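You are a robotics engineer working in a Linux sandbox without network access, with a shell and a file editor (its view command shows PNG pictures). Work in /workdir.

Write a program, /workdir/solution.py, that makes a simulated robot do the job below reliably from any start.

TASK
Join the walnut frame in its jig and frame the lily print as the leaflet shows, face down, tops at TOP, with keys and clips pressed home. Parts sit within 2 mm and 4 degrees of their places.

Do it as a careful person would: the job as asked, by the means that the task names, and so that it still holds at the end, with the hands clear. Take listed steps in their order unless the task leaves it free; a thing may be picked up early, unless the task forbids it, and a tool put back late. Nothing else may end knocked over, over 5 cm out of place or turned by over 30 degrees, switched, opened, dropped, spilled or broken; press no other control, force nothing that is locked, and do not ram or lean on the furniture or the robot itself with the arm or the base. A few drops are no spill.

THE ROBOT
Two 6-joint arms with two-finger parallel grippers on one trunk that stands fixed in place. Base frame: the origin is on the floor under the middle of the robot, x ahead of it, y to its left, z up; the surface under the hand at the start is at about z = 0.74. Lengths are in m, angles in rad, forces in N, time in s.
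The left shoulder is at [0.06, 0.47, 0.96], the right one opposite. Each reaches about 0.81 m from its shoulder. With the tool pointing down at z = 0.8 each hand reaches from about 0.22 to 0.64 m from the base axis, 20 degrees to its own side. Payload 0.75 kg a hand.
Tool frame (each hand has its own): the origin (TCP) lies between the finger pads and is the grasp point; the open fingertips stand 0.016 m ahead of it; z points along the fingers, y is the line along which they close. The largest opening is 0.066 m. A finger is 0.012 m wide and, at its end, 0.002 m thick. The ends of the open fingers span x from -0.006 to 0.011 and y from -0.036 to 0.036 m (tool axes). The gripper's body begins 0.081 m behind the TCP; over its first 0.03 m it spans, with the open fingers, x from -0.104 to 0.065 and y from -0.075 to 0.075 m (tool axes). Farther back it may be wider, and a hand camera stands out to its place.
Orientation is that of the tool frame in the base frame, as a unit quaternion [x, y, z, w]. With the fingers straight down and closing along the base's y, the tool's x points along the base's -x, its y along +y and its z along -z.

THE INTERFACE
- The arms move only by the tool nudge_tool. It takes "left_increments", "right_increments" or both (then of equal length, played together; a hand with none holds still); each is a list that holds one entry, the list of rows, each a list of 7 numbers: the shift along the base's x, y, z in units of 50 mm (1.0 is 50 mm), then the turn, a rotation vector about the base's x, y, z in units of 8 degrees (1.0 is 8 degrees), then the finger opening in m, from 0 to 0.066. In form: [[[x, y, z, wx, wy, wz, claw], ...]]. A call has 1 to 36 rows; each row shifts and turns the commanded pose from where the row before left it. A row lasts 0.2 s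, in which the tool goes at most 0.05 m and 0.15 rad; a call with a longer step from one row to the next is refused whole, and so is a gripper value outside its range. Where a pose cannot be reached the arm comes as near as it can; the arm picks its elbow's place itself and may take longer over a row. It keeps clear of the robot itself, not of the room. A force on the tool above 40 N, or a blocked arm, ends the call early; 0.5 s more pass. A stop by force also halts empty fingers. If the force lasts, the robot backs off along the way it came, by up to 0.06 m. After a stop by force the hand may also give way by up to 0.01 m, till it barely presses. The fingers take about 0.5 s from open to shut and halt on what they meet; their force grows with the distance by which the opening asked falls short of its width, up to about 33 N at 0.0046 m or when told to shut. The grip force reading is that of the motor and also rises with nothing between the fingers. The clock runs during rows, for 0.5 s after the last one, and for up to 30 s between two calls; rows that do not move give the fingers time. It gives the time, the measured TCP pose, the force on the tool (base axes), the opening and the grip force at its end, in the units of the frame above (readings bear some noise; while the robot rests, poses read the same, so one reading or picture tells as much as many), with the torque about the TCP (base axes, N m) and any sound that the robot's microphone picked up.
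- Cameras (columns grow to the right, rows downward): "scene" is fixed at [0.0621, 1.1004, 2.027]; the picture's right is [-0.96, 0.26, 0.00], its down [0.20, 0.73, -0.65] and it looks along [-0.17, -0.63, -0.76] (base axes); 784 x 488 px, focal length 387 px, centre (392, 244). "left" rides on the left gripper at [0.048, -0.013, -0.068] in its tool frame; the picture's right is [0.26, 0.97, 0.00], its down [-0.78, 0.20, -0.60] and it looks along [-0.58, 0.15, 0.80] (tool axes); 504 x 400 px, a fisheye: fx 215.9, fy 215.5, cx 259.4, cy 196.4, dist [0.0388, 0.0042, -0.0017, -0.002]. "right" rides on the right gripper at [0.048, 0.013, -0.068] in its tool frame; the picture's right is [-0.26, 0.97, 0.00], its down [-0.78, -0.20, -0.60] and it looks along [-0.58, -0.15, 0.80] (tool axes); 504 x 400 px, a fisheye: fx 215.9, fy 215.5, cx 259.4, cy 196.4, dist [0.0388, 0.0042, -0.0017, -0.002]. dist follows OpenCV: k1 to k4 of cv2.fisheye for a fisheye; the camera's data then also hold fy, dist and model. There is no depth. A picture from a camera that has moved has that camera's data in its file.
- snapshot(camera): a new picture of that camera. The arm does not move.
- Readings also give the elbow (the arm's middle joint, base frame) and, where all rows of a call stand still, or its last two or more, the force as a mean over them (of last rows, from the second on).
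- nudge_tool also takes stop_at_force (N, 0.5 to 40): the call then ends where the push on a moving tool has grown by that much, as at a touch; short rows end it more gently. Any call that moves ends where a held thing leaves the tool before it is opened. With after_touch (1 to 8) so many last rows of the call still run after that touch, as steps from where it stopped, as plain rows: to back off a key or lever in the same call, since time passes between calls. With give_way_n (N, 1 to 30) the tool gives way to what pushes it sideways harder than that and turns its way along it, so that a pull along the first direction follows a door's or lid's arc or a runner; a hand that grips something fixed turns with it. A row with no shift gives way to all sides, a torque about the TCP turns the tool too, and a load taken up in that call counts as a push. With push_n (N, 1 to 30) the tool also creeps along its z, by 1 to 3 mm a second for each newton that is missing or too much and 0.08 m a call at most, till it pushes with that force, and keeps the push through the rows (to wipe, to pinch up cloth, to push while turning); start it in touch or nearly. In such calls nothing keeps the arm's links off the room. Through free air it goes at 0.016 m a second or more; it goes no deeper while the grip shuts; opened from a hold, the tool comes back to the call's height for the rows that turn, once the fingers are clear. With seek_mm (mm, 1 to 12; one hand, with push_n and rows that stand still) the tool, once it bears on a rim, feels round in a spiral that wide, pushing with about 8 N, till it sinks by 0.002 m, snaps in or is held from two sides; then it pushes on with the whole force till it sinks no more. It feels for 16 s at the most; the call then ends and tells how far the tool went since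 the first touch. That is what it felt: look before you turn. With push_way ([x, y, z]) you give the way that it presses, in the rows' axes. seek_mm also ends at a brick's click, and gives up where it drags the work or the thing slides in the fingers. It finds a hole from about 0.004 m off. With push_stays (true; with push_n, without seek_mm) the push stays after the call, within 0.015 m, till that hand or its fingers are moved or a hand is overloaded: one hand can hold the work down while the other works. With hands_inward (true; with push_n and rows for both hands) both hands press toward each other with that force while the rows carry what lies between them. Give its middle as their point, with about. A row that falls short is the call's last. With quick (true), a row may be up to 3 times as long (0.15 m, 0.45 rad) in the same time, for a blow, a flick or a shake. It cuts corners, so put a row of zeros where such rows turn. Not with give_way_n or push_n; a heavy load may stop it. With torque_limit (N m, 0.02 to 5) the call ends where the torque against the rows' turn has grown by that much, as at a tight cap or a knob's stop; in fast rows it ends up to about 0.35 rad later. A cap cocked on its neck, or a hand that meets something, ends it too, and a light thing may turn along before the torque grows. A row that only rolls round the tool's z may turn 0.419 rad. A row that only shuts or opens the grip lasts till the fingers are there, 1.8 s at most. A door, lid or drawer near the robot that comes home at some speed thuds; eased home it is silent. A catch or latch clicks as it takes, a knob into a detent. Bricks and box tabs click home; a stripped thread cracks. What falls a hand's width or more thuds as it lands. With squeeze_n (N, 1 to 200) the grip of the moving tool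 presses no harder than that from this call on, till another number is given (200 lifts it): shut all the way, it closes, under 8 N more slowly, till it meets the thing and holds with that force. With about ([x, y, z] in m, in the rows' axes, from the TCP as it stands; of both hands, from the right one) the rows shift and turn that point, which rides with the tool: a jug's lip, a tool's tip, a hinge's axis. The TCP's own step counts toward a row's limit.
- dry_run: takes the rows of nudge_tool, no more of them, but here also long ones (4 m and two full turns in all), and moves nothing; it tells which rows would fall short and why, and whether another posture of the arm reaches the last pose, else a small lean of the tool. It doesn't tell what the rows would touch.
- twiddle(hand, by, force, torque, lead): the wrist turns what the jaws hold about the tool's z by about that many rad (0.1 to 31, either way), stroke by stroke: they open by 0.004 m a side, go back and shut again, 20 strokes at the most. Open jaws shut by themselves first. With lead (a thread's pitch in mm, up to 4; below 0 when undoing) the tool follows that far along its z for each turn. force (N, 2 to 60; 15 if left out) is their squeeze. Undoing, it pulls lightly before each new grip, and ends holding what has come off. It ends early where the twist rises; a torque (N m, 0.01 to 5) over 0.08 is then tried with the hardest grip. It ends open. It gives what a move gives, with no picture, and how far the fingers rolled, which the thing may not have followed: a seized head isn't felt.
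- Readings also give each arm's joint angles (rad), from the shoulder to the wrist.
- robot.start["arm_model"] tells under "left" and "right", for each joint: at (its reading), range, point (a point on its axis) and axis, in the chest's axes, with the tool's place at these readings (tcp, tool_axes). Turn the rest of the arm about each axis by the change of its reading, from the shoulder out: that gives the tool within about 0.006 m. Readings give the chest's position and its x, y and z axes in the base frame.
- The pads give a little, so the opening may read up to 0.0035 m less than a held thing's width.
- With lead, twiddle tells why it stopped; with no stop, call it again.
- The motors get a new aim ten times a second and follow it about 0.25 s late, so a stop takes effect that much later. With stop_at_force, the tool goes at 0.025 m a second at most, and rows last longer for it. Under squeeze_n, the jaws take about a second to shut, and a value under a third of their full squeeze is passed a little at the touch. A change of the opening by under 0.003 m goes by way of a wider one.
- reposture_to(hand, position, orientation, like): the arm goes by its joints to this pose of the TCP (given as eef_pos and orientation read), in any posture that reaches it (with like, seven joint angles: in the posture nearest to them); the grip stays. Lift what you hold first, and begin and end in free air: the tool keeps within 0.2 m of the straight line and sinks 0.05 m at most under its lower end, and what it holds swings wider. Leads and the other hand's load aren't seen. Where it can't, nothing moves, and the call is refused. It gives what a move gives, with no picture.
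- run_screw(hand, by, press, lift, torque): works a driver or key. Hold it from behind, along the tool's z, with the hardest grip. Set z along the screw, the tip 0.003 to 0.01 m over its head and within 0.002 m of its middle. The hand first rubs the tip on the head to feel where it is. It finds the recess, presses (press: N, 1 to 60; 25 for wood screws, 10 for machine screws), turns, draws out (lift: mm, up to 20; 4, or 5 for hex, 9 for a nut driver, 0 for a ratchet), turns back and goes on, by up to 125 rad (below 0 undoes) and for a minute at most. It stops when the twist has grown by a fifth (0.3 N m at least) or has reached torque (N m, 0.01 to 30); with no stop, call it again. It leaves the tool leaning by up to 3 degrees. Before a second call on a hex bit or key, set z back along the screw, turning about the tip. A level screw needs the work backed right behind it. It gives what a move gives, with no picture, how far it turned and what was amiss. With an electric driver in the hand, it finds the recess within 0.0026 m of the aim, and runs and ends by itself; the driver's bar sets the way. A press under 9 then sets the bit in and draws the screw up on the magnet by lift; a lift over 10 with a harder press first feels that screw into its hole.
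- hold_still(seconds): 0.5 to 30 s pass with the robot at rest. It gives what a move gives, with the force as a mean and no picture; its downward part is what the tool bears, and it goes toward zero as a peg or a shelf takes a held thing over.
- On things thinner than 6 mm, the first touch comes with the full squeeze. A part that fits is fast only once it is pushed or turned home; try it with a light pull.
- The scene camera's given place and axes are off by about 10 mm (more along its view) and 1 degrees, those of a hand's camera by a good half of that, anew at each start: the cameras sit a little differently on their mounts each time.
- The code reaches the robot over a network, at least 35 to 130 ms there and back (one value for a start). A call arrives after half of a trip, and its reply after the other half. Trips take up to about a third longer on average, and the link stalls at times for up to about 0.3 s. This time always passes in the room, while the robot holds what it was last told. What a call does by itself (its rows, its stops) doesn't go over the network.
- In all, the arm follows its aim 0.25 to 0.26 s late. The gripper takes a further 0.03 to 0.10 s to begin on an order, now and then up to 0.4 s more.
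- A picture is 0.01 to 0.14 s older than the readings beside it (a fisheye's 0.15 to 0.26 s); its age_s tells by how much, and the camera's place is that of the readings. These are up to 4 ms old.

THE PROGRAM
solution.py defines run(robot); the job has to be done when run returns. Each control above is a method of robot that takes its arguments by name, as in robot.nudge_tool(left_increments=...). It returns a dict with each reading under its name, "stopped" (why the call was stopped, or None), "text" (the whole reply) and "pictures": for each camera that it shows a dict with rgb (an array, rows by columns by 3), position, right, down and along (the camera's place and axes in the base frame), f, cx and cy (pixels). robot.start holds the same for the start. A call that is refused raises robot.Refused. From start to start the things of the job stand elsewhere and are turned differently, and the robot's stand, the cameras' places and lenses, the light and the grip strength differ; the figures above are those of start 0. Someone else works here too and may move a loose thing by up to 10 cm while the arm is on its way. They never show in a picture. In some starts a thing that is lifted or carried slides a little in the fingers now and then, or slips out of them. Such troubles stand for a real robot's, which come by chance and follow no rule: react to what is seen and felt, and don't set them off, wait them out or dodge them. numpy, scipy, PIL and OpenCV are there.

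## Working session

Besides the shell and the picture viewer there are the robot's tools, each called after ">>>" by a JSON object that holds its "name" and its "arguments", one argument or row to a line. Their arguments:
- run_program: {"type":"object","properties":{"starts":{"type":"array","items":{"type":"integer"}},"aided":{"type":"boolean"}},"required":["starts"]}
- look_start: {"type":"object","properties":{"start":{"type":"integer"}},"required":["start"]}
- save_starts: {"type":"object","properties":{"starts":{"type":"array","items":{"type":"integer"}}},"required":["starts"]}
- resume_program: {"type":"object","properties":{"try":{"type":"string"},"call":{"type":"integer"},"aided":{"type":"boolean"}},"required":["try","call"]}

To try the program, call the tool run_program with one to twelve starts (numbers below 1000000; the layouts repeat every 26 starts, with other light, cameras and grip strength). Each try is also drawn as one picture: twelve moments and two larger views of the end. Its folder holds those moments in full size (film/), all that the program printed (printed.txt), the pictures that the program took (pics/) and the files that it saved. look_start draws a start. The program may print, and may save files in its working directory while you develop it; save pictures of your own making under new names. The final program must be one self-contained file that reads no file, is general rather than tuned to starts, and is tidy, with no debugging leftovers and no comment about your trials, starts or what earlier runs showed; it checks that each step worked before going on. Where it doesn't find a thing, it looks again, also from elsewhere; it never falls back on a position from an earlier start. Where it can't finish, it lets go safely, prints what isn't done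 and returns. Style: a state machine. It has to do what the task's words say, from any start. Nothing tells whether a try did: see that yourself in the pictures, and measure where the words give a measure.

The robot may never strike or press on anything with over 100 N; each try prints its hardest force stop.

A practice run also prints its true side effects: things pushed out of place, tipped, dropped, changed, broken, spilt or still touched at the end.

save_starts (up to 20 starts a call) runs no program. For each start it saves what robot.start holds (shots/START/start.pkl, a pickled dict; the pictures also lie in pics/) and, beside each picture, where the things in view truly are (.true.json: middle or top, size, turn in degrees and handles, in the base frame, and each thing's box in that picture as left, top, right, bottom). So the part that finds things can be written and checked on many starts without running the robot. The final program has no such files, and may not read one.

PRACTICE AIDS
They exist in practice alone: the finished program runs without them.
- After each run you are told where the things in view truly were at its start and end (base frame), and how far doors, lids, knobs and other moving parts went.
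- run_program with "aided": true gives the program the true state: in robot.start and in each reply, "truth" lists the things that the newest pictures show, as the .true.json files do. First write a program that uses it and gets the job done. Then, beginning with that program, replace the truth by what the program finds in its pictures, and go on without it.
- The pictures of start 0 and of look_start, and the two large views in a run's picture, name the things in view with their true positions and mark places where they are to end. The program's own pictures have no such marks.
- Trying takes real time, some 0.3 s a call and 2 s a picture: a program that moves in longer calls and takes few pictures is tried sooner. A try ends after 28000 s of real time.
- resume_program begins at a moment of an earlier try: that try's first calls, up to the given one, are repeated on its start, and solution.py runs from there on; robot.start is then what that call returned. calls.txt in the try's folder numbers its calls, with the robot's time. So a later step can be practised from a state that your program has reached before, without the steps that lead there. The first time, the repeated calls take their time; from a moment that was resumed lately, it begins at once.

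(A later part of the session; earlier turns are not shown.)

```bash
cd /workdir && cat src/i_run.py src/h_job.py
```

```text
# ------------------------------------------------------- the state machine

State = Enum("State", "CALIBRATE SURVEY CHOOSE SEARCH PICK PLACE SECURE RETURN_JIG RECOVER GIVE_UP DONE")
PART_NAMES = {RAIL: "rail", KEY: "key", PANE: "pane", PRINT: "print", BACK: "back", CLIP: "clip"}
PATIENCE = 16    # setbacks and new holds that one part may cost


class Framer:
    """Works through the leaflet's steps. Each state is a method that returns the next state."""

    def __init__(self, robot, job):
        self.troubles, self.job = (Setback, robot.Refused), job
        self.calibrated, self.secured = [], []
        self.part = self.target = self.lost_at = self.reason = None
        self.attempts = self.searches = self.placings = 0
        self.snapped = False

    def run(self, state=State.CALIBRATE):
        while state is not State.DONE:
            try:
                state = getattr(self, state.name.lower())()
            except self.troubles as trouble:
                self.reason, self.attempts = trouble, self.attempts + 1
                state = State.RECOVER if self.attempts < PATIENCE else State.GIVE_UP

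    def wanted(self):
        return next((seat.shape for seat in SEATS if seat not in self.job.fitted), None)

    def carrier(self):
        return next((arm for arm, load in self.job.loads.items() if load), None)

    def calibrate(self):
        for arm in self.job.arms:
            arm.reset_aim()
        for arm in self.job.arms:
            if arm not in self.calibrated:
                self.job.calibrate(arm)
                self.calibrated.append(arm)
        return State.SURVEY

    def survey(self):
        job = self.job
        job.loose = []
        job.note_parts(RAIL, job.survey_right())
        views = job.survey_left()
        for shape in (KEY, CLIP):
            job.note_parts(shape, views)
        job.unexplored = []
        return State.CHOOSE

    def choose(self):
        if self.job.unexplored:
            return State.CALIBRATE
        if any(seat not in self.secured for seat in self.job.fitted):
            return State.SECURE
        if not self.wanted():
            return State.RETURN_JIG
        self.part = next((body for body in self.job.loose if body.shape is self.wanted()), None)
        return State.PICK if self.part else State.SEARCH

    def search(self):
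        """Looks for a missing part: where it was lost, then all over the bench."""
        job, shape = self.job, self.wanted()
        surveys = [job.survey_left, lambda: job.survey_spot(job.jig.middle), job.survey_right]
        if shape in SHEETS:
            job.survey_left()
        elif self.lost_at is not None:
            spot, self.lost_at = self.lost_at, None
            job.note_parts(shape, job.survey_spot(spot))
        else:
            self.searches += 1
            job.note_parts(shape, surveys[(-self.searches if shape is RAIL else self.searches - 1) % 3]())
        if not any(body.shape is shape for body in job.loose):
            raise Setback("a %s is not to be found" % PART_NAMES[shape])
        return State.CHOOSE

    def pick(self):
        job = self.job
        # Should this part make trouble, the others get their turn first.
        job.loose.sort(key=lambda body: body is self.part)
        self.target, self.placings = None, 0
        self.target = job.fetch(self.part).target
        return State.PLACE

    def place(self):
        job, arm, shape = self.job, self.carrier(), self.part.shape
        self.placings += 1
        if shape in SHEETS:
            self.target = job.seat_targets(shape)[0]
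        elif self.placings > 4:
            self.target = None
        elif self.placings > 1 or not self.target:
            self.target = job.new_target(arm, job.seat_targets(shape) if self.placings < 3 else [])
        if not self.target:
            job.put_down(arm)
        elif not self.target.seat:
            job.set_down(arm, self.target)
            self.attempts += 1
        else:
            snaps = arm.snaps
            (job.seat_rail if shape is RAIL else job.lay_sheet if shape in SHEETS else job.plug)(arm, self.target)
            job.fitted[self.target.seat] = inv(job.jig.pose) @ job.place_of(self.target.seat)
            self.snapped = arm.snaps > snaps
        return State.CHOOSE if self.attempts < PATIENCE else State.GIVE_UP

    def secure(self):
        """Makes sure of the part that was put in last; if it is not right, it counts as loose again."""
        seat = next(seat for seat in self.job.fitted if seat not in self.secured)
        if seat.shape is RAIL:
            self.job.check_rail(seat)
        elif seat.shape in SHEETS:
            self.job.bed_sheet(seat)
        else:
            self.job.press_home(seat, self.snapped)
        self.secured.append(seat)
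        self.attempts = self.searches = 0
        return State.CHOOSE

    def return_jig(self):
        job = self.job
        for _ in range(3):
            job.right.opening = WIDE_OPEN
            job.find_jig_again()
            if job.home[0, 3] - job.jig.pose[0, 3] < 0.012:
                break
            job.push_jig_back()
        for arm in job.arms:
            job.park(arm)
        return State.DONE

    def recover(self):
        """Gets the hands into free air, and notes what they have lost."""
        job = self.job
        for arm in job.arms:
            arm.reset_aim()
            if job.loads[arm] and arm.width < 0.3 * MM:
                job.loads[arm], self.lost_at = None, arm.tool[:3, 3]
            if clearance(arm.tool, arm.width, job.things(), job.loads[arm]) < 0.012:
                arm.rise(0.03)
        if self.carrier():
            return State.PLACE
        if "jig" in str(self.reason) and not job.unexplored:
            job.find_jig_again()
        return State.CHOOSE

    def give_up(self):
        for arm in self.job.arms:
            try:
                if self.job.loads[arm]:
                    self.job.put_down(arm)
                self.job.park(arm)
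            except self.troubles as trouble:
                print("The %s hand is not clear: %s." % (arm.hand, trouble))
        missing = Counter(PART_NAMES[seat.shape] for seat in SEATS if seat not in self.secured)
        print("Gave up: %s. Not done: %s." % (self.reason, ", ".join("%s x %d" % item for item in missing.items())
                                              or "putting the jig back"))
        return State.DONE


def run(robot):
    Framer(robot, Job(robot)).run()


# ----------------------------------------------------------------- the job

SEATS = RAIL_SEATS + KEY_SEATS + SHEET_SEATS + CLIP_SEATS
PLUG_DEPTH = 5 * MM    # to which the fingers put a key or clip into its hole
STAND_ANGLE = 55       # at which they stand a sheet in the frame


def far_edge(shape):
    return np.array([shape.high[0], 0, shape.low[2]])


# The poses, in the frame of its seat, in which the fingers let go of a part.
RELEASES = {
    RAIL: [pose(0.7 * MM * Z)],
    KEY: [flat(0, 0, 16 * MM - PLUG_DEPTH, spin) for spin in (0, 180)],
    CLIP: [flat(0, 0, 7 * MM - PLUG_DEPTH)],
    **{shape: [shifted(turned_about(pose(), far_edge(shape), turn(Y, STAND_ANGLE)), -5.5 * MM * X)] for shape in SHEETS},
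}

# The ways in which a part can rest on a level surface, each with the number of turns that set it upright.
RESTS = {
    RAIL: [(turn(X, 0), 0)],
    KEY: [(turn(X, 0), 0), (turn(X, 90), 1), (turn(X, -90), 1), (turn(X, 180), 2), (turn(Y, 90), 2), (turn(Y, -90), 2)],
    CLIP: [(turn(Y, 17), 0), (turn(X, 100), 1), (turn(X, -100), 1), (turn(X, 180), 2)],
}


class Job(Bench):
    """The handling of the parts."""

    def seat_targets(self, shape):
        seats = [seat for seat in SEATS if seat.shape is shape and seat not in self.fitted]
        return [Target(self.place_of(seat) @ release, seat, release, 0)
                for seat in (seats[:1] if shape is RAIL else seats) for release in RELEASES[shape]]

    def rest_targets(self, part, turns_left):
        """Poses in the middle of the jig in which a part can be set down for a new hold."""
        height = 40 * MM if SHEET_SEATS[-1] in self.fitted else 23.3 * MM
        others = [body for body in self.frame(SHEET_SEATS) + self.loose if body is not part]
        spots = [(0, 0)] if part.shape is RAIL else [(0, 0)] + arc(0, 0, 0.035, (90, 180, 270))
        for (R, turns), spot, degrees in product(RESTS[part.shape], spots, range(0, 360, 15)):
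            if turns == turns_left:
                T = pose(rotation=turn(Z, degrees) @ R) @ pose(-part.shape.middle)
                T = self.jig.pose @ shifted(T, (*spot, height - apply(T, part.shape.vertices)[:, 2].min()))
                if all(separation(part.shape, T, *body, 0.015) >= 0.015 for body in others):
                    yield Target(T, None, inv(self.jig.pose) @ T, 5 * norm(spot))

    def aim_of(self, target):
        """Where a target is by the latest look."""
        return (self.place_of(target.seat) if target.seat else self.jig.pose) @ target.local

    def plan(self, part):
        """The next move for a part: to its seat, or else to a rest from which it is nearer to that."""
        shape, obstacles, seats = part.shape, self.things(part), self.seat_targets(part.shape)

        def holds(body, turns_left):
            grasps = [grasp for grasp in (TURNING_GRASPS if turns else FITTING_GRASPS)[shape]
                      if any(R[2] @ grasp.tool[:3, 2] < -0.5 for R, count in RESTS[shape] if count == turns_left)]
            return list(pickups(self.arms, body, grasps, obstacles))

        def to_seat(body):
            return next(moves(list(pickups(self.arms, body, FITTING_GRASPS[shape], obstacles)), seats, obstacles), None)

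        lying = part if shape in SHEETS else self.grounded(part)
        direct = to_seat(lying)
        if direct and (direct.cost < 5.5 or shape is RAIL or shape in SHEETS):
            return direct
        if shape in SHEETS:
            raise Setback("there is no way to take hold of a sheet")
        turns = max(RESTS[shape], key=lambda rest: rest[0][2] @ part.pose[2, :3])[1]
        for turns_left in sorted({0, max(turns - 1, 0), turns}):
            options, tried = [direct] if direct else [], []
            for move in islice(moves(holds(lying, turns_left), list(self.rest_targets(part, turns_left)), obstacles), 400):
                if len(tried) < 12 and not any(gap(move.target.pose, T)[1] < 20 for T in tried):
                    tried.append(move.target.pose)
                    rested = Body(shape, move.target.pose)
                    onward = holds(rested, turns_left - 1) if turns_left else [to_seat(rested)]
                    options += [move._replace(cost=0.5 * move.cost + step.cost + 2) for step in onward if step]
            if options:
                return min(options, key=lambda move: move.cost)
        raise Setback("there is no way to take hold of a part")

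    def pick(self, part, move):
        arm, grasp = move.arm, move.grasp
        arm.opening = move.opening
        self.go(arm, backed(part.pose @ move.approach, 0.03))
        if part.shape in SHEETS:
            self.track_board([arm.look()])
        else:
            fit = refit(part.shape, part.pose, [arm.look()], spread(1, 0.6, 0.5, 1.5), good=0.4)
            if fit.score < 0.3 or gap(fit.pose, part.pose)[0] > 6 * MM:
                raise Setback("a part has been moved")
            part.pose = fit.pose
        T = part.pose @ move.approach
        near = backed(T, 0.02 if grasp.width < 4 * MM or part.shape is RAIL else 0.014)
        arm.line(near)
        arm.settle(near, (move.opening - grasp.width) / 5, 4 * MM)
        arm.line(T, speed=0.03)
        arm.settle(T, 0.7 * MM + grasp.width / 30, 1.2 * MM)
        arm.set_opening(0)
        if not max(grasp.width - 4 * MM, 0.3 * MM) < arm.width < grasp.width + 2 * MM:
            arm.set_opening(move.opening)
            arm.line(backed(T, 0.03))
            raise Setback("the fingers did not close on a part as expected")
        self.loose.remove(part)
        # The pads centre the part between them and turn its faces flat against theirs.
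        held = inv(arm.tool) @ part.pose
        point = apply(held, apply(grasp.tool, TIP))
        held = turned_about(held, point, rot(np.cross(held[:3, :3] @ grasp.tool[:3, 1], Y)))
        self.loads[arm] = Body(part.shape, shifted(held, -point[1] * Y))
        arm.rise(0.04)

    def let_go(self, arm, play=4 * MM):
        """Opens the fingers and draws them back; gives the part as it was left."""
        part = Body(self.loads[arm].shape, arm.tool @ self.loads[arm].pose)
        arm.set_opening(min(arm.width + 2 * play + 2 * MM, WIDE_OPEN))
        self.loads[arm] = None
        arm.line(shifted(backed(arm.tool, 0.015), 0.015 * Z))
        return part

    def lookout(self, arm, target, height):
        """A tool pose with the load over its target, drawn aside so far that it hides no hole from the camera."""
        load = self.loads[arm]
        T = shifted(self.aim_of(target) @ inv(load.pose), height * Z)
        if target.seat and load.shape in SOCKETS:
            hole = apply(self.place_of(target.seat), SOCKETS[load.shape].vertices)
            for _ in range(8):
                eye = apply(T, arm.mount[:3, 3])
                if any(shape.hides(apply(inv(at), eye), apply(inv(at), hole), 2 * MM).any()
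                       for shape, at in hand_at(T, arm.width, load) if shape is not PALM):
                    T = shifted(T, -6 * MM * unit(T[:3, 0] * (1, 1, 0)))
        return T

    def hover(self, arm, target, *heights):
        """Brings the load over a target and measures both; gives the tool pose that puts it there."""
        views = []
        for height in heights:
            T = self.lookout(arm, target, height)
            if gap(arm.tool, T)[0] < 0.06 and gap(arm.tool, T)[1] < 25 and arm.straight([arm.tool, T]):
                arm.line(T)
            else:
                self.go(arm, T)
            views.append(arm.look())
            self.track_load(arm, views[-1])
            self.track_jig(views)
        if target.seat in KEY_SEATS + CLIP_SEATS:
            self.track_socket(views[-1], target.seat)
        T = self.aim_of(target) @ inv(self.loads[arm].pose)
        if clearance(shifted(T, 2.5 * MM * Z), arm.width, self.things(), limit=MM) < 0 or not arm.straight([arm.tool, T]):
            raise Setback("a part has slid too far in the fingers")
        return T

    def misfit(self, arm, target):
        """The held part's pose in the frame of its target, by a new look."""
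        self.track_load(arm, arm.look())
        return inv(self.aim_of(target)) @ arm.tool @ self.loads[arm].pose

    def set_down(self, arm, target):
        T = self.hover(arm, target, 0.04)
        arm.line(T, speed=0.03)
        arm.settle(T, 3 * MM, MM)
        self.loose.insert(0, self.let_go(arm))

    def lower_rail(self, arm, target):
        """Comes down outside the neighbours' mitres, closes up to them over the fences and sinks between these."""
        for _ in range(4):
            T = self.hover(arm, target, 0.08, 0.035)
            outward = -self.place_of(target.seat)[:3, 1]
            for out, up in ((5, 19), (0.5, 18), (0.3, 0)):
                stop = shifted(T, (out * outward + up * Z) * MM)
                arm.line(stop, speed=0.03)
                if arm.tool[2, 3] < stop[2, 3] + 5 * MM:
                    arm.settle(stop, (0.7 + 0.3 * out) * MM)
            if apply(self.misfit(arm, target), [(-0.1, 0, 0), (0.1, 0, 0)])[:, 2].max() < 6 * MM:
                return
            arm.rise(0.04)
        raise Setback("a rail does not sink into the jig")

    def seat_rail(self, arm, target):
        """Lays a rail into the jig; the first one also serves to draw the jig within good reach."""
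        self.lower_rail(arm, target)
        pull = self.jig.pose[0, 3] - max(0.42, self.edge + 0.112)
        if not self.fitted and pull > 0.015:
            arm.drag(MM * Z - pull * X)
            self.jig.pose = shifted(self.jig.pose, -pull * X)
            arm.line(shifted(arm.tool, 2 * MM * X), shifted(arm.tool, 2 * MM * X + 0.04 * Z))
            self.lower_rail(arm, target)
        self.let_go(arm)

    def plug(self, arm, target):
        """Sets a key or clip into its hole, feeling round for it if need be."""
        load = self.loads[arm]
        foot = Z * load.shape.low[2]
        for radius in (1.1 * MM, 2 * MM):
            T = self.hover(arm, target, 0.025)
            above = shifted(T, (PLUG_DEPTH + 3 * MM) * Z)
            arm.line(shifted(above, 5 * MM * Z), above, speed=0.03)
            arm.settle(above, 0.7 * MM, point=apply(load.pose, foot))
            if arm.feel_in(T, [(0, 0)] * 5 + arc(0, 0, radius, range(0, 720, 80)), PLUG_DEPTH - 2.8 * MM):
                if load.shape is CLIP:
                    arm.push(shifted(arm.tool, -0.01 * Z), 12)
                else:
                    arm.push(shifted(arm.tool, (T - arm.tool)[2, 3] * Z), 4)
                return self.let_go(arm)
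            arm.rise(0.01)
        raise Setback("a part does not find its hole")

    def stand_sheet(self, arm, target):
        """Stands a sheet on its far edge in the frame: one corner first, which then slides up to its rail."""
        load, watcher = self.loads[arm], self.other(arm)
        watcher.opening = WIDE_OPEN
        self.views(watcher, apply(self.jig.pose, (0.04, -0.02, 0.04)), [(0.27, 35, 55, -20)])
        watcher.play([watcher.aim])
        empty = watcher.look()
        self.track_jig([empty])
        seat = self.place_of(target.seat)
        ahead, aside = seat[:3, 0], seat[:3, 1] * arm.side
        corner = apply(seat, far_edge(load.shape)) + load.shape.high[1] * aside
        standing = shifted(self.aim_of(target), -MM * Z)
        canted = shifted(turned_about(standing, corner, turn(np.cross(Z, aside), 4)), Z * (TABLE + 0.036 - corner[2]))

        def holding(T, by):
            return shifted(T, by * MM) @ inv(load.pose)

        arm.reset_aim()
        if not self.travel(arm, holding(canted, 35 * Z)):
            raise Setback("the %s arm finds no way" % arm.hand)
        self.watch_sheet(arm, empty)
        arm.line(holding(canted, 13 * Z - 4 * aside), speed=0.03)
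        self.watch_sheet(arm, empty)
        arm.line(holding(canted, -4 * aside), speed=0.03)
        arm.line(holding(canted, 4 * aside), holding(standing, 4 * aside), speed=0.02)
        arm.line(holding(standing, 5 * ahead), speed=0.02)

    def lay_sheet(self, arm, target):
        """Lets a standing sheet down on the lower finger, and slips that out from under it."""
        self.stand_sheet(arm, target)
        shape, seat, T = self.loads[arm].shape, self.place_of(target.seat), arm.tool
        arm.set_opening(0.05)
        self.loads[arm] = None
        fingertip = TIP - np.sign(T[2, 1]) * 0.025 * Y
        steep = pose(rotation=tool_axes(seat[:3, :3] @ (0.28, -0.36 * arm.side, -0.9), T[:3, 1]))
        stops = []
        for share in np.linspace(0, 1, 7):
            R = between(T, steep, share)[:3, :3]
            leaning = turned_about(pose(), far_edge(shape), turn(Y, 10 + (STAND_ANGLE - 22) * (1 - share)))
            stops.append(pose(apply(seat @ leaning, far_edge(shape) * (-1, 1, 1)) - R @ (fingertip - 0.015 * Z), R))
        low = shifted(stops[-1], Z * (TABLE + 0.046 - apply(stops[-1], fingertip)[2]))
        arm.line(*stops[:-1], low, speed=0.05)
        arm.line(shifted(low, -0.018 * seat[:3, 0]), speed=0.008)
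        arm.rise(0.04)

    def touch(self, arm, point, force):
        """Presses the shut fingertips on what lies at about a point; gives the height at which they meet it."""
        def stance(lean):
            R = viewpoint(arm, point, 0, lean, 0, 90)[:3, :3]
            return pose(point - R @ TIP + Z * 1.8 * MM * np.sin(np.radians(lean)), R)

        T = min(map(stance, range(0, 50, 5)), key=lambda T: effort(arm, shifted(T, 0.02 * Z)))
        above = shifted(T, 0.016 * Z)
        if arm.opening or gap(arm.tool, above)[0] > 0.2:
            arm.opening = 0
            self.go(arm, shifted(above, 0.015 * Z))
        arm.line(shifted(arm.tool, Z * max(above[2, 3] - arm.tool[2, 3], 0)), above, speed=0.1)
        arm.push(shifted(T, -0.012 * Z), force, stride=5 * MM)
        return arm.tool[2, 3] - T[2, 3]

    def bed_sheet(self, seat):
        """Feels whether a sheet lies flat in the frame, and slides it toward its low side till it does."""
        arm, corners = self.right, np.array([(-1, 1, 0), (1, -1, 0), (1, 1, 0), (-1, -1, 0)])
        for attempt in range(8):
            T = self.place_of(seat)
            heights = []
            for corner in corners:
                heights.append(self.touch(arm, apply(T, 0.055 * corner + Z * seat.shape.high[2]), 3))
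                if len(heights) == 2 and max(heights) < 2 * MM:
                    return arm.rise(0.03)
            slope = np.array(heights) @ corners
            downhill = unit(-slope if norm(slope) > 2.5 * MM else corners[(attempt + 1) % 4])
            self.touch(arm, apply(T, 0.035 * downhill + Z * seat.shape.high[2]), 2.5)
            arm.drag(T[:3, :3] @ downhill * 0.008)
            arm.rise(0.03)
        raise Setback("a sheet does not sink into the frame")

    def press_home(self, seat, snapped):
        """Looks whether a key or clip stands in its hole, and presses it home unless it has snapped in."""
        arm, part = self.right, Body(seat.shape, self.place_of(seat))
        del self.fitted[seat]
        self.loose.insert(0, part)
        arm.opening = WIDE_OPEN
        self.track_jig(self.study(arm, part))
        place = self.place_of(seat)
        off = inv(place) @ part.pose
        if norm(apply(off, Z * seat.shape.low[2])[:2]) > 3 * MM or angle(off[:3, 2], Z) > 20:
            raise Setback("a part is not in its hole")
        if seat.shape is CLIP and abs(heading(off)) > 3.3:
            raise Setback("a clip is askew")
        self.loose.remove(part)
        self.fitted[seat] = inv(self.jig.pose) @ place
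        if not snapped:
            snaps = arm.snaps
            proud = self.touch(arm, apply(place, Z * seat.shape.high[2]), 20)
            arm.rise(0.03)
            if proud > 1.8 * MM and arm.snaps == snaps or abs(proud) > 3.5 * MM:
                del self.fitted[seat]
                self.loose.insert(0, part)
                raise Setback("a part does not go home")

    def push_jig_back(self):
        """Pushes the jig toward where it stood, with the open fingers on its near edge."""
        arm, jig = self.right, self.jig.pose
        arm.opening = WIDE_OPEN
        R = jig[:3, :3] @ DOWN
        T = pose(apply(jig, (JIG.low[0] - 0.016, 0, 6 * MM)) - R @ TIP, R)
        self.go(arm, shifted(T, 0.06 * Z))
        arm.line(T)
        arm.drag((self.home - jig)[:3, 3] * (1, 1, 0) + 0.008 * X)
        arm.line(shifted(arm.tool, -0.008 * X), shifted(arm.tool, 0.07 * Z - 0.008 * X))
        self.jig.pose = pose(self.home[:3, 3], jig[:3, :3])

    def fetch(self, part):
        """Measures a loose part and picks it up; gives the move that it is picked up for."""
        arm = self.nearer_arm(part.middle)
        for _ in range(2):
            arm.opening = WIDE_OPEN
            self.study(arm, part)
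            move = self.plan(part)
            if move.arm is arm:
                break
            arm = move.arm
        self.pick(part, move)
        return move

    def new_target(self, arm, seats):
        """Where the part can go as it sits in the fingers now: to one of the seats, or else to a rest on the jig."""
        load = self.loads[arm]
        hold = Move(0, arm, Grasp(inv(load.pose), arm.width, 0), None, None, None)
        choices = [seats] + [list(self.rest_targets(load, turns)) for turns in range(3)]
        return next((move.target for targets in choices for move in moves([hold], targets, self.things())), None)

    def put_down(self, arm):
        """Lowers the load onto whatever is under it, and lets go."""
        T = arm.tool
        while (clearance(shifted(T, -0.01 * Z), arm.width, self.things(), self.loads[arm]) > 0
               and arm.straight([T, shifted(T, -0.01 * Z)])):
            T = shifted(T, -0.004 * Z)
        arm.line(T)
        arm.push(shifted(T, -0.02 * Z), 2)
        self.loose.append(self.let_go(arm))
```

```bash
cd /workdir && cat src/d_arm.py src/e_plan.py
```

```text
# -------------------------------------------------------------------- arms

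class Setback(Exception):
    """A step did not work out; it may be tried again."""


class Arm:
    """One arm and its camera. Poses are true ones, joint angles are as the motors read them."""

    GIVE = np.array([14, 2.8, 2.1, 8, 6, 20]) * 1e-3         # rad by which a joint yields to 1 N m
    FRICTION = np.array([2, 6, 3, 2.5, 3, 2.5]) * 1e-3       # rad by which a joint trails its aim
    BINDING = np.array([0, 1.25, 1.5, 0, 0, 0]) * 1e-3       # and so much more per N m
    ROW_TIME, ROW_SHIFT, ROW_TURN = 0.2, 0.048, 8.3

    def __init__(self, robot, hand):
        self.robot, self.hand = robot, hand
        self.model = Kinematics(hand, robot.start)
        self.side = -self.model.side
        self.offsets, self.flex, self.base = np.zeros(6), np.zeros(6), pose()
        self.cast, self.snaps = np.zeros(3, np.float32), 0
        self.take(robot.start)
        self.opening = WIDE_OPEN
        picture = robot.start["pictures"][hand]
        self.lens = Lens(picture)
        self.mount = inv(self.model.forward(self.joints)) @ pose(picture["position"],
                                                                 tool_axes(picture["along"], picture["down"]))
        self.aim = self.model.forward(self.at_ease(self.joints))

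    def take(self, reply):
        self.reply = reply
        self.listen(reply)
        self.width = reply[self.hand + "_grip_width"]
        self.force = np.array(reply.get(self.hand + "_mean force", reply[self.hand + "_contact_force"]))
        # The tool's position reads more finely than the joints do.
        coarse = np.delete(reply[self.hand + "_joint angles"], 2)
        missing = reply[self.hand + "_eef_pos"] - self.model.forward(coarse)[:3, 3]
        J = self.model.jacobian(coarse)[:3]
        self.joints = coarse + J.T @ np.linalg.solve(J @ J.T + 0.002 * np.eye(3), missing)

    def listen(self, reply):
        self.snaps += any("heard" in line and ("snap" in line or "click" in line) for line in reply["text"].split("\n"))

    @property
    def tool(self):
        return self.tool_at(self.joints)

    def tool_at(self, joints):
        return self.base @ self.model.forward(joints + self.offsets + self.flex * self.model.loads(joints))

    def joints_for(self, T):
        """Joint angles for a tool pose; None where the arm cannot work in it."""
        true = self.model.inverse(inv(self.base) @ T)
        if true is None:
            return None
        q = true - self.offsets
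        q = q - self.flex * self.model.loads(q)
        within = (q > self.model.limits[:, 0] + 0.05) & (q < self.model.limits[:, 1] - 0.05)
        return q if within.all() and q[2] > 0.42 and q[4] > 0.3 else None

    def strain(self, T):
        """How awkward a pose is: 0 in the middle of the arm's range, 1 near its end."""
        q = self.joints_for(T)
        if q is None:
            return np.inf
        room = np.minimum(q - self.model.limits[:, 0], self.model.limits[:, 1] - q).min()
        return max((1.05 - q[2]) / 0.45, (0.8 - q[4]) / 0.35, (0.5 - room) / 0.32, 0) ** 2

    def at_ease(self, joints):
        """The aim at which the joints rest at these angles without straining against friction."""
        return joints - self.GIVE * self.model.loads(joints)

    def friction(self, joints):
        return self.FRICTION + self.BINDING * np.abs(self.model.loads(joints))

    def play(self, aims):
        """Sends the tool's aim through these poses, a row or more for each."""
        rows = []
        for aim in aims:
            distance, degrees = gap(self.aim, aim)
            count = int(max(distance / self.ROW_SHIFT, degrees / self.ROW_TURN)) + 1
            step = difference(aim, self.aim) / count / np.repeat([0.05, np.radians(8)], 3)
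            rows += [step.tolist() + [float(self.opening)]] * count
            self.aim = aim
        for first in range(0, len(rows), 36):
            self.take(self.robot.nudge_tool(**{self.hand + "_increments": [rows[first:first + 36]]}))
            if self.reply["stopped"] or "stopped in row" in self.reply["text"] or "out of reach" in self.reply["text"]:
                self.aim = self.model.forward(self.at_ease(self.joints))
                raise Setback("the %s arm was stopped on its way" % self.hand)

    def reset_aim(self):
        """In free air: tells the arm its aim outright, after calls that have moved it by themselves."""
        self.aim = self.model.forward(self.at_ease(self.joints))
        self.take(self.robot.reposture_to(hand=self.hand, position=self.aim[:3, 3].tolist(),
                                          orientation=Rotation.from_matrix(self.aim[:3, :3]).as_quat().tolist(),
                                          like=np.insert(self.joints, 2, 0).tolist()))

    def follow(self, path, speed):
        """Runs along a dense list of joint angles, leading each joint by what its friction takes."""
        path = np.array(path)
        poses = [self.model.forward(q) for q in path]
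        steps = np.array([gap(a, b) for a, b in zip(poses, poses[1:])])
        turns = np.maximum(np.radians(steps[:, 1]), 0.7 * np.abs(np.diff(path, axis=0)).max(axis=1))
        clock = np.r_[0, np.cumsum(np.maximum(steps[:, 0] / speed, turns / min(0.65, 6 * speed)) + 1e-9)]
        count = int(clock[-1] / self.ROW_TIME) + 3
        pace = np.minimum(np.minimum(np.arange(count) + 1, (count - np.arange(count) - 0.5) * 0.8), 2)
        times = np.cumsum(pace) / pace.sum() * clock[-1]
        lead, last, aims = np.zeros(6), path[0], []
        for q in np.array([np.interp(times, clock, joint) for joint in path.T]).T:
            lead, last = np.clip(lead + (q - last) / 0.002, -1, 1), q
            aims.append(self.model.forward(self.at_ease(q) + lead * self.friction(q)))
        self.play(aims + [aims[-1], self.model.forward(self.at_ease(path[-1]))])

    def straight(self, poses):
        """Joint angles along straight lines through the poses; None where the arm cannot follow."""
        path = [self.joints_for(poses[0])]
        for A, B in zip(poses, poses[1:]):
            distance, degrees = gap(A, B)
            count = int(max(distance / 0.01, degrees / 4)) + 1
            path += [self.joints_for(between(A, B, (n + 1) / count)) for n in range(count)]
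        path = path[1:] if path[0] is None else path
        if any(q is None for q in path) or np.abs(np.diff(path, axis=0)).max(initial=0) > 0.6:
            return None
        return path

    def line(self, *poses, speed=0.06):
        path = self.straight([self.tool, *poses])
        if path is None:
            raise Setback("the %s arm cannot reach that far" % self.hand)
        self.follow([self.joints] + path, speed)

    def rise(self, height):
        """Lifts the tool, drawing it toward the shoulder where the reach is short."""
        inward = unit((self.model.shoulder - self.tool[:3, 3]) * (1, 1, 0))
        stops = [shifted(self.tool, height * (Z + slant * inward)) for slant in (0, 0.3, 1)]
        self.line(next((T for T in stops if self.straight([self.tool, T])), stops[0]))

    def lead(self, goal):
        """What has to be added to the aim for the joints to get to the goal despite their friction."""
        return self.friction(goal) * np.clip((goal - self.joints) / 0.0015, -1, 1)

    def settle(self, T, across=0.7 * MM, up=1.5 * MM, point=TIP):
        """Works a point of the tool onto its place at pose T, in small corrections."""
        goal, trim = self.joints_for(T), np.zeros(3)
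        for attempt in range(7):
            error = apply(T, point) - apply(self.tool, point)
            if goal is None or max(norm(error[:2]) / across, abs(error[2]) / up) < 1 + 0.1 * attempt:
                break
            trim = np.clip(trim + 0.4 * error, -3 * MM, 3 * MM)
            ease = self.at_ease(goal)
            self.play([shifted(self.model.forward(q), trim) for q in (ease + 0.85 * self.lead(goal), ease)])

    def push(self, T, force, way=-Z, stride=4 * MM):
        """Advances along a way to pose T against a resistance of up to about a force; gives the distance left."""
        strain, left = 0, (T - self.tool)[:3, 3] @ way
        for step in range(25):
            before, wished = left, max(left - stride, 0)
            goal = self.joints_for(shifted(T, -wished * way))
            if goal is None or left < 0.7 * MM:
                break
            levers = way @ self.model.jacobian(goal)[:3]
            aim = self.model.forward(self.at_ease(goal) + self.lead(goal) + strain * self.GIVE * levers)
            self.play([between(self.aim, aim, 0.7), aim])
            left = (T - self.tool)[:3, 3] @ way
            strain = np.clip(strain + (left - wished) / (self.GIVE @ levers ** 2), 0, force)
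            if step and strain == force and before - left < MM:
                break
        return left

    def feel_in(self, T, offsets, depth):
        """Bears down lightly at one offset from pose T after another; tells whether it sank to within a depth of T."""
        trim = np.zeros(3)
        for offset in offsets:
            aim = shifted(T, (*offset, max((self.tool - T)[2, 3] - 3 * MM, 0)))
            goal = self.joints_for(aim)
            if (self.tool - T)[2, 3] < depth or goal is None:
                break
            ease = self.at_ease(goal)
            self.play([shifted(self.model.forward(q), trim) for q in (ease + 0.85 * self.lead(goal), ease)])
            trim[:2] = np.clip(trim + 0.4 * (aim - self.tool)[:3, 3], -3 * MM, 3 * MM)[:2]
        return (self.tool - T)[2, 3] < depth

    def drag(self, by):
        """Shifts the tool against a resistance, each step making up for what the last one fell short."""
        start, count = self.tool[:3, 3], int(norm(by) / 0.02) + 1
        for share in [*np.arange(1, count + 1) / count, 1]:
            step = start + share * by - self.tool[:3, 3]
            self.play([shifted(self.aim, step * n / 4) for n in (1, 2, 3, 4)])

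    def set_opening(self, opening):
        self.opening = opening
        self.play([self.aim] * (int(abs(opening - self.width) / 0.03) + 1))

    def look(self):
        reply = self.robot.snapshot(camera=self.hand)
        self.listen(reply)
        return View(reply["pictures"][self.hand]["rgb"], self)


class Calibration:
    """Finds by how much an arm's readings are off, from sightings of slabs that lie flat on the bench."""

    SPREAD = np.r_[[0.03] * 3, [0.07] * 3,                     # joint offsets
                   1e-6, 0.0015, 0.002, 0.008, 0.008, 1e-6,    # bending under the links' weight
                   0.005, 0.005, 0.003, 0.006, 0.006, 1e-6]    # pose of the shoulder

    def __init__(self, arm, views):
        self.arm = arm
        self.mount, certainty = fit_mount(views, arm.mount)
        arm.mount = self.mount
        self.prior = block_diag(np.diag(1 / self.SPREAD ** 2), certainty)
        self.values = np.zeros(24)
        self.sightings, self.places = [], []

    def add(self, view, fit, place):
        """Notes a fit of slab number `place`, or of a new slab if that is None, and returns its number."""
        if place is None:
            place = len(self.places)
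            self.places.append(flat(*fit.pose[:2, 3], TABLE, heading(fit.pose)))
        shake = self.twists(np.eye(3), view.camera[:3, 3], fit.pose[:3, 3]) * spread(0.5, 0.5, 0.1, 0.1)
        self.sightings.append((view.joints, inv(view.camera) @ fit.pose, place,
                               np.linalg.inv(2 * fit.covariance + shake @ shake.T)))
        return place

    @staticmethod
    def twists(axes, origin, point):
        """How a pose at the point moves with shifts along, and turns about, axes through the origin."""
        return np.block([[axes, np.cross(axes.T, point - origin).T], [np.zeros_like(axes), axes]])

    def motion(self, joints, point):
        """How a pose that rides with the camera moves with each calibration value."""
        arm, loads = self.arm, self.arm.model.loads(joints)
        tool, origins, axes = arm.model.frames(joints + arm.offsets + arm.flex * loads)
        by_joint = np.vstack([np.cross(axes, point - origins).T, axes.T])
        return np.hstack([by_joint, by_joint * loads, self.twists(np.eye(3), arm.model.shoulder, point),
                          self.twists(tool[:3, :3], (tool @ arm.mount)[:3, 3], point)])

    def solve(self):
        arm, size = self.arm, 24 + 3 * len(self.places)
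        for robust in (1e4, 200, 30, 30):
            H, g = np.eye(size), np.zeros(size)
            H[:24, :24], g[:24] = self.prior, self.prior @ self.values
            self.misfits = []
            for joints, seen, place, information in self.sightings:
                tool = arm.tool_at(joints)
                slab = tool @ arm.mount @ seen
                error = difference(slab, self.places[place])
                J = np.zeros((6, size))
                J[:, :24] = self.motion(joints, slab[:3, 3])
                J[[0, 1, 5], 24 + 3 * place + np.arange(3)] = -1
                self.misfits.append(error @ information @ error)
                weighted = J.T @ information / (1 + self.misfits[-1] / robust)
                H, g = H + weighted @ J, g + weighted @ error
                # The fingertips lie within some millimetres of where they are read.
                J = self.motion(joints, tool[:3, 3])[:3, :18]
                weighted = J.T / (0.004 ** 2 * len(self.sightings))
                H[:18, :18] += weighted @ J
                g[:18] += weighted @ (tool - arm.model.forward(joints))[:3, 3]
            step = -np.linalg.solve(H, g)
            self.values += step[:24]
            self.places = [nudged(T, np.r_[by[:2], 0, 0, 0, by[2]]) for T, by in zip(self.places, step[24:].reshape(-1, 3))]
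            arm.offsets, arm.flex = self.values[:6].copy(), self.values[6:12].copy()
            arm.base = nudged(pose(arm.model.shoulder), self.values[12:18]) @ pose(-arm.model.shoulder)
            arm.mount = nudged(self.mount, self.values[18:])


# ---------------------------------------------------------------- planning

DOWN = np.diag([-1.0, 1.0, -1.0])


def separation(a, A, b, B, limit):
    """About how far two shapes at poses A and B are apart, up to a limit."""
    if norm(apply(A, a.middle) - apply(B, b.middle)) > a.radius + b.radius + limit:
        return limit
    T = inv(B) @ A
    corners = apply(T, a.vertices)
    if (corners.min(axis=0) > b.high + limit).any() or (corners.max(axis=0) < b.low - limit).any():
        return limit
    return min(b.distance(apply(T, a.skin), limit), a.distance(apply(inv(T), b.skin), limit))


def hand_at(T, opening, load):
    """The bodies that make up a hand with its load."""
    fingers = [Body(FINGERS[side], T @ pose(Y * side * opening / 2)) for side in (1, -1)]
    return fingers + [Body(PALM, T)] + ([Body(load.shape, T @ load.pose)] if load else [])


def clearance(T, opening, obstacles, load=None, limit=0.02):
    """The room that a hand at pose T, with its load, has to the bench and the obstacles."""
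    room = limit
    for shape, at in hand_at(T, opening, load):
        margin = 6 * MM * (shape is PALM)
        room = min(room, apply(at, shape.vertices)[:, 2].min() - TABLE - margin)
        for other in obstacles:
            if room < 0:
                return room
            room = min(room, separation(shape, at, *other, room + margin) - margin)
    return room


def viewpoint(arm, target, distance, lean, swing=0, roll=0):
    """The tool pose that shows the target just beside the fingertips.

    The tool leans away from the shoulder, is swung about the target and rolled about itself (degrees)."""
    out = target - arm.model.shoulder
    R = turn(Z, np.degrees(np.arctan2(out[1], out[0])) + swing) @ turn(Y, -lean) @ DOWN @ turn(Z, roll)
    return pose(target - R @ (arm.mount[:3, 3] + distance * unit((-0.2, 0, 1))), R)


def raised(arm, T, height):
    """Joint angles for the pose lifted to a height, drawn toward the shoulder as far as need be."""
    inward = unit((arm.model.shoulder - T[:3, 3]) * (1, 1, 0))
    for share, back in product((1, 0.6), (0, 0.03, 0.06, 0.1, 0.15)):
        q = arm.joints_for(shifted(T, Z * share * max(height - T[2, 3], 0) + back * inward))
        if q is not None:
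            return q
    return arm.joints


def routes(arm, goal):
    """Lists of joint angles to pass through on the way to the goal, the simplest first."""
    start = arm.tool
    top = max(start[2, 3], goal[2, 3])
    yield []
    for lift in (0, 0.04, 0.09, 0.15, 0.22):
        yield [raised(arm, T, top + lift) for T in (start, goal)]
    chance = np.random.default_rng(0)
    for _ in range(60):
        height = chance.uniform(top, max(top, TABLE + 0.4))
        ends = [raised(arm, shifted(T, -T[:3, 2] * chance.uniform(0, 0.1) - X * chance.uniform(0, 0.05)), height)
                for T in (start, goal)]
        middle = np.mean(ends, axis=0) + chance.normal((0, -0.3, 0.3, 0, 0, 0), (0.2, 0.15, 0.15, 0.2, 0.15, 0))
        if arm.joints_for(arm.tool_at(middle)) is not None:
            yield [ends[0], middle, ends[1]]


def route(arm, goal, obstacles, load=None):
    """A dense, rounded path of joint angles to the goal that keeps clear of the obstacles."""
    end, start = arm.joints_for(goal), arm.tool
    if end is None:
        return None
    opening = max(arm.opening, arm.width)
    ends = [(T, clearance(T, opening, obstacles, load)) for T in (start, goal)]

    def free(q):
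        T = arm.tool_at(q)
        needed = min([0.016] + [room + 0.25 * gap(T, at)[0] for at, room in ends]) - 2 * MM
        forearm = np.linspace(*arm.model.frames(q)[1][2:4], 12)
        return (clearance(T, opening, obstacles, load, max(needed, 0) + MM) >= needed
                and all(other.shape.distance(apply(inv(other.pose), forearm), 0.05) > 0.045 for other in obstacles))

    for stops in routes(arm, goal):
        stops = [arm.joints, *stops, end]
        path = np.vstack([np.linspace(a, b, int(norm((b - a) * (0.55, 0.55, 0.3, 0.25, 0.25, 0.1)) / 0.008) + 2)
                          for a, b in zip(stops, stops[1:])])
        for _ in range(8):
            path[1:-1] = (path[:-2] + path[1:-1] + path[2:]) / 3
        if all(free(q) for first in (4, 0, 2, 6) for q in path[first:-1:8]):
            return path
    return None


Grasp = namedtuple("Grasp", "tool width cost")                         # the tool's pose in the part's frame
Move = namedtuple("Move", "cost arm grasp approach opening target")    # approach: that pose before the fingers shut


def pinches(closing, width, tilts, tip, straight=-Z, cost=0):
    """Grasps that close along one of a part's axes; tip gives the fingertips' place (mm) for the tool's axes."""
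    turns = [turn(closing, tilt) @ tool_axes(straight, sign * closing) for sign in (1, -1) for tilt in tilts]
    return [Grasp(pose(np.multiply(tip(R), MM) - R @ TIP, R), width * MM, cost) for R in turns]


def tip_above(height, x=0.0):
    """Puts the fingertips' lowest corner at a height."""
    return lambda R: (x, 0, height + 4.85 * abs(R[2, 0]))


FITTING_GRASPS = {
    **{shape: pinches(Z, 2 * shape.high[2] / MM, range(-50, 51, 10), lambda R: (-62, 0, 0), X) for shape in SHEETS},
    RAIL: pinches(Y, 34, range(-42, 43, 6), tip_above(7.8)),
    KEY: pinches(X, 18, range(-36, 37, 6), tip_above(-2.3)) + pinches(Y, 12, range(-18, 19, 6), tip_above(-2.3), cost=1),
    CLIP: (pinches(Y, 7.4, range(-42, 43, 6), tip_above(4.6, 0.8))
           + pinches(X, 13.1, range(-42, 43, 6), tip_above(3.8, 0.8), cost=0.8)),
}
TURNING_GRASPS = {
    RAIL: FITTING_GRASPS[RAIL],
    KEY: (pinches(X, 18, range(0, 360, 9), lambda R: -R[:, 2])
          + pinches(Z, 16, range(0, 360, 9), lambda R: R[:, 2], straight=X)),
    CLIP: (FITTING_GRASPS[CLIP]
           + pinches(X, 13.1, (-58, -54, -50, 50, 54, 58), lambda R: (0.8, -R[1, 2], 7))
           + pinches(X, 30.7, range(90, 271, 9), lambda R: (8.45, 0, 1) + 3 * R[:, 2])),
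}


def backed(T, distance):
    return shifted(T, -distance * T[:3, 2])


def effort(arm, T):
    """How awkward it is to work at a pose: infinite out of reach."""
    return arm.strain(T) + (angle(T[:3, 2], -Z) / 40) ** 2 if T[2, 2] < -0.45 else np.inf


def pickups(arms, part, grasps, obstacles):
    """The ways to take hold of a part, as moves that lack a target.

    Where reach is short the fingers meet the part askew, and it aligns itself as they shut."""
    for arm, grasp in product(arms, grasps):
        approaches = [(turned_about(grasp.tool, apply(grasp.tool, TIP), turn(grasp.tool[:3, 0], skew)), grasp.cost + (skew / 6) ** 2)
                      for skew in ((0, 4, -4, 8, -8, 11, -11, 14, -14) if part.shape in SHEETS else (0,))]
        cost, approach = min(((effort(arm, part.pose @ at) + extra, at) for at, extra in approaches
                              if part.pose[2, :3] @ at[:3, 2] < -0.45
                              and arm.strain(shifted(part.pose @ at, 0.04 * Z)) < 1.7),
                             key=lambda pair: pair[0], default=(np.inf, pose()))
        T = part.pose @ approach
        if cost < np.inf and arm.straight([backed(T, 0.035), T, shifted(T, 0.04 * Z)]):
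            room, opening = -1, 0
            for play in np.array([16, 12] if part.shape in SHEETS else [8, 5, 3, 2]) * MM:
                if room < play:
                    here = min(clearance(backed(T, back), grasp.width + 2 * play, obstacles, limit=play) for back in (0, 0.015))
                    room, opening = max((room, opening), (round(here, 4), grasp.width + 2 * play))
            room = min(room, clearance(T, grasp.width, obstacles, limit=8 * MM)) if room > 0 else room
            if room > 0.3 * MM:
                yield Move(cost + 2 * MM / room, arm, grasp, approach, opening, None)


def moves(pickups, targets, obstacles):
    """The ways to bring a part to one of the targets, the easiest first."""
    options = [move._replace(cost=move.cost + target.cost + 1.5 * effort(move.arm, target.pose @ move.grasp.tool), target=target)
               for move in pickups for target in targets]
    for move in sorted((move for move in options if move.cost < np.inf), key=lambda move: move.cost):
        T = move.target.pose @ move.grasp.tool
        if (clearance(T, move.grasp.width + 6 * MM, obstacles, limit=MM) > 0.3 * MM
                and move.arm.straight([shifted(T, 0.05 * Z), T, backed(T, 0.03)])):
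            yield move
```

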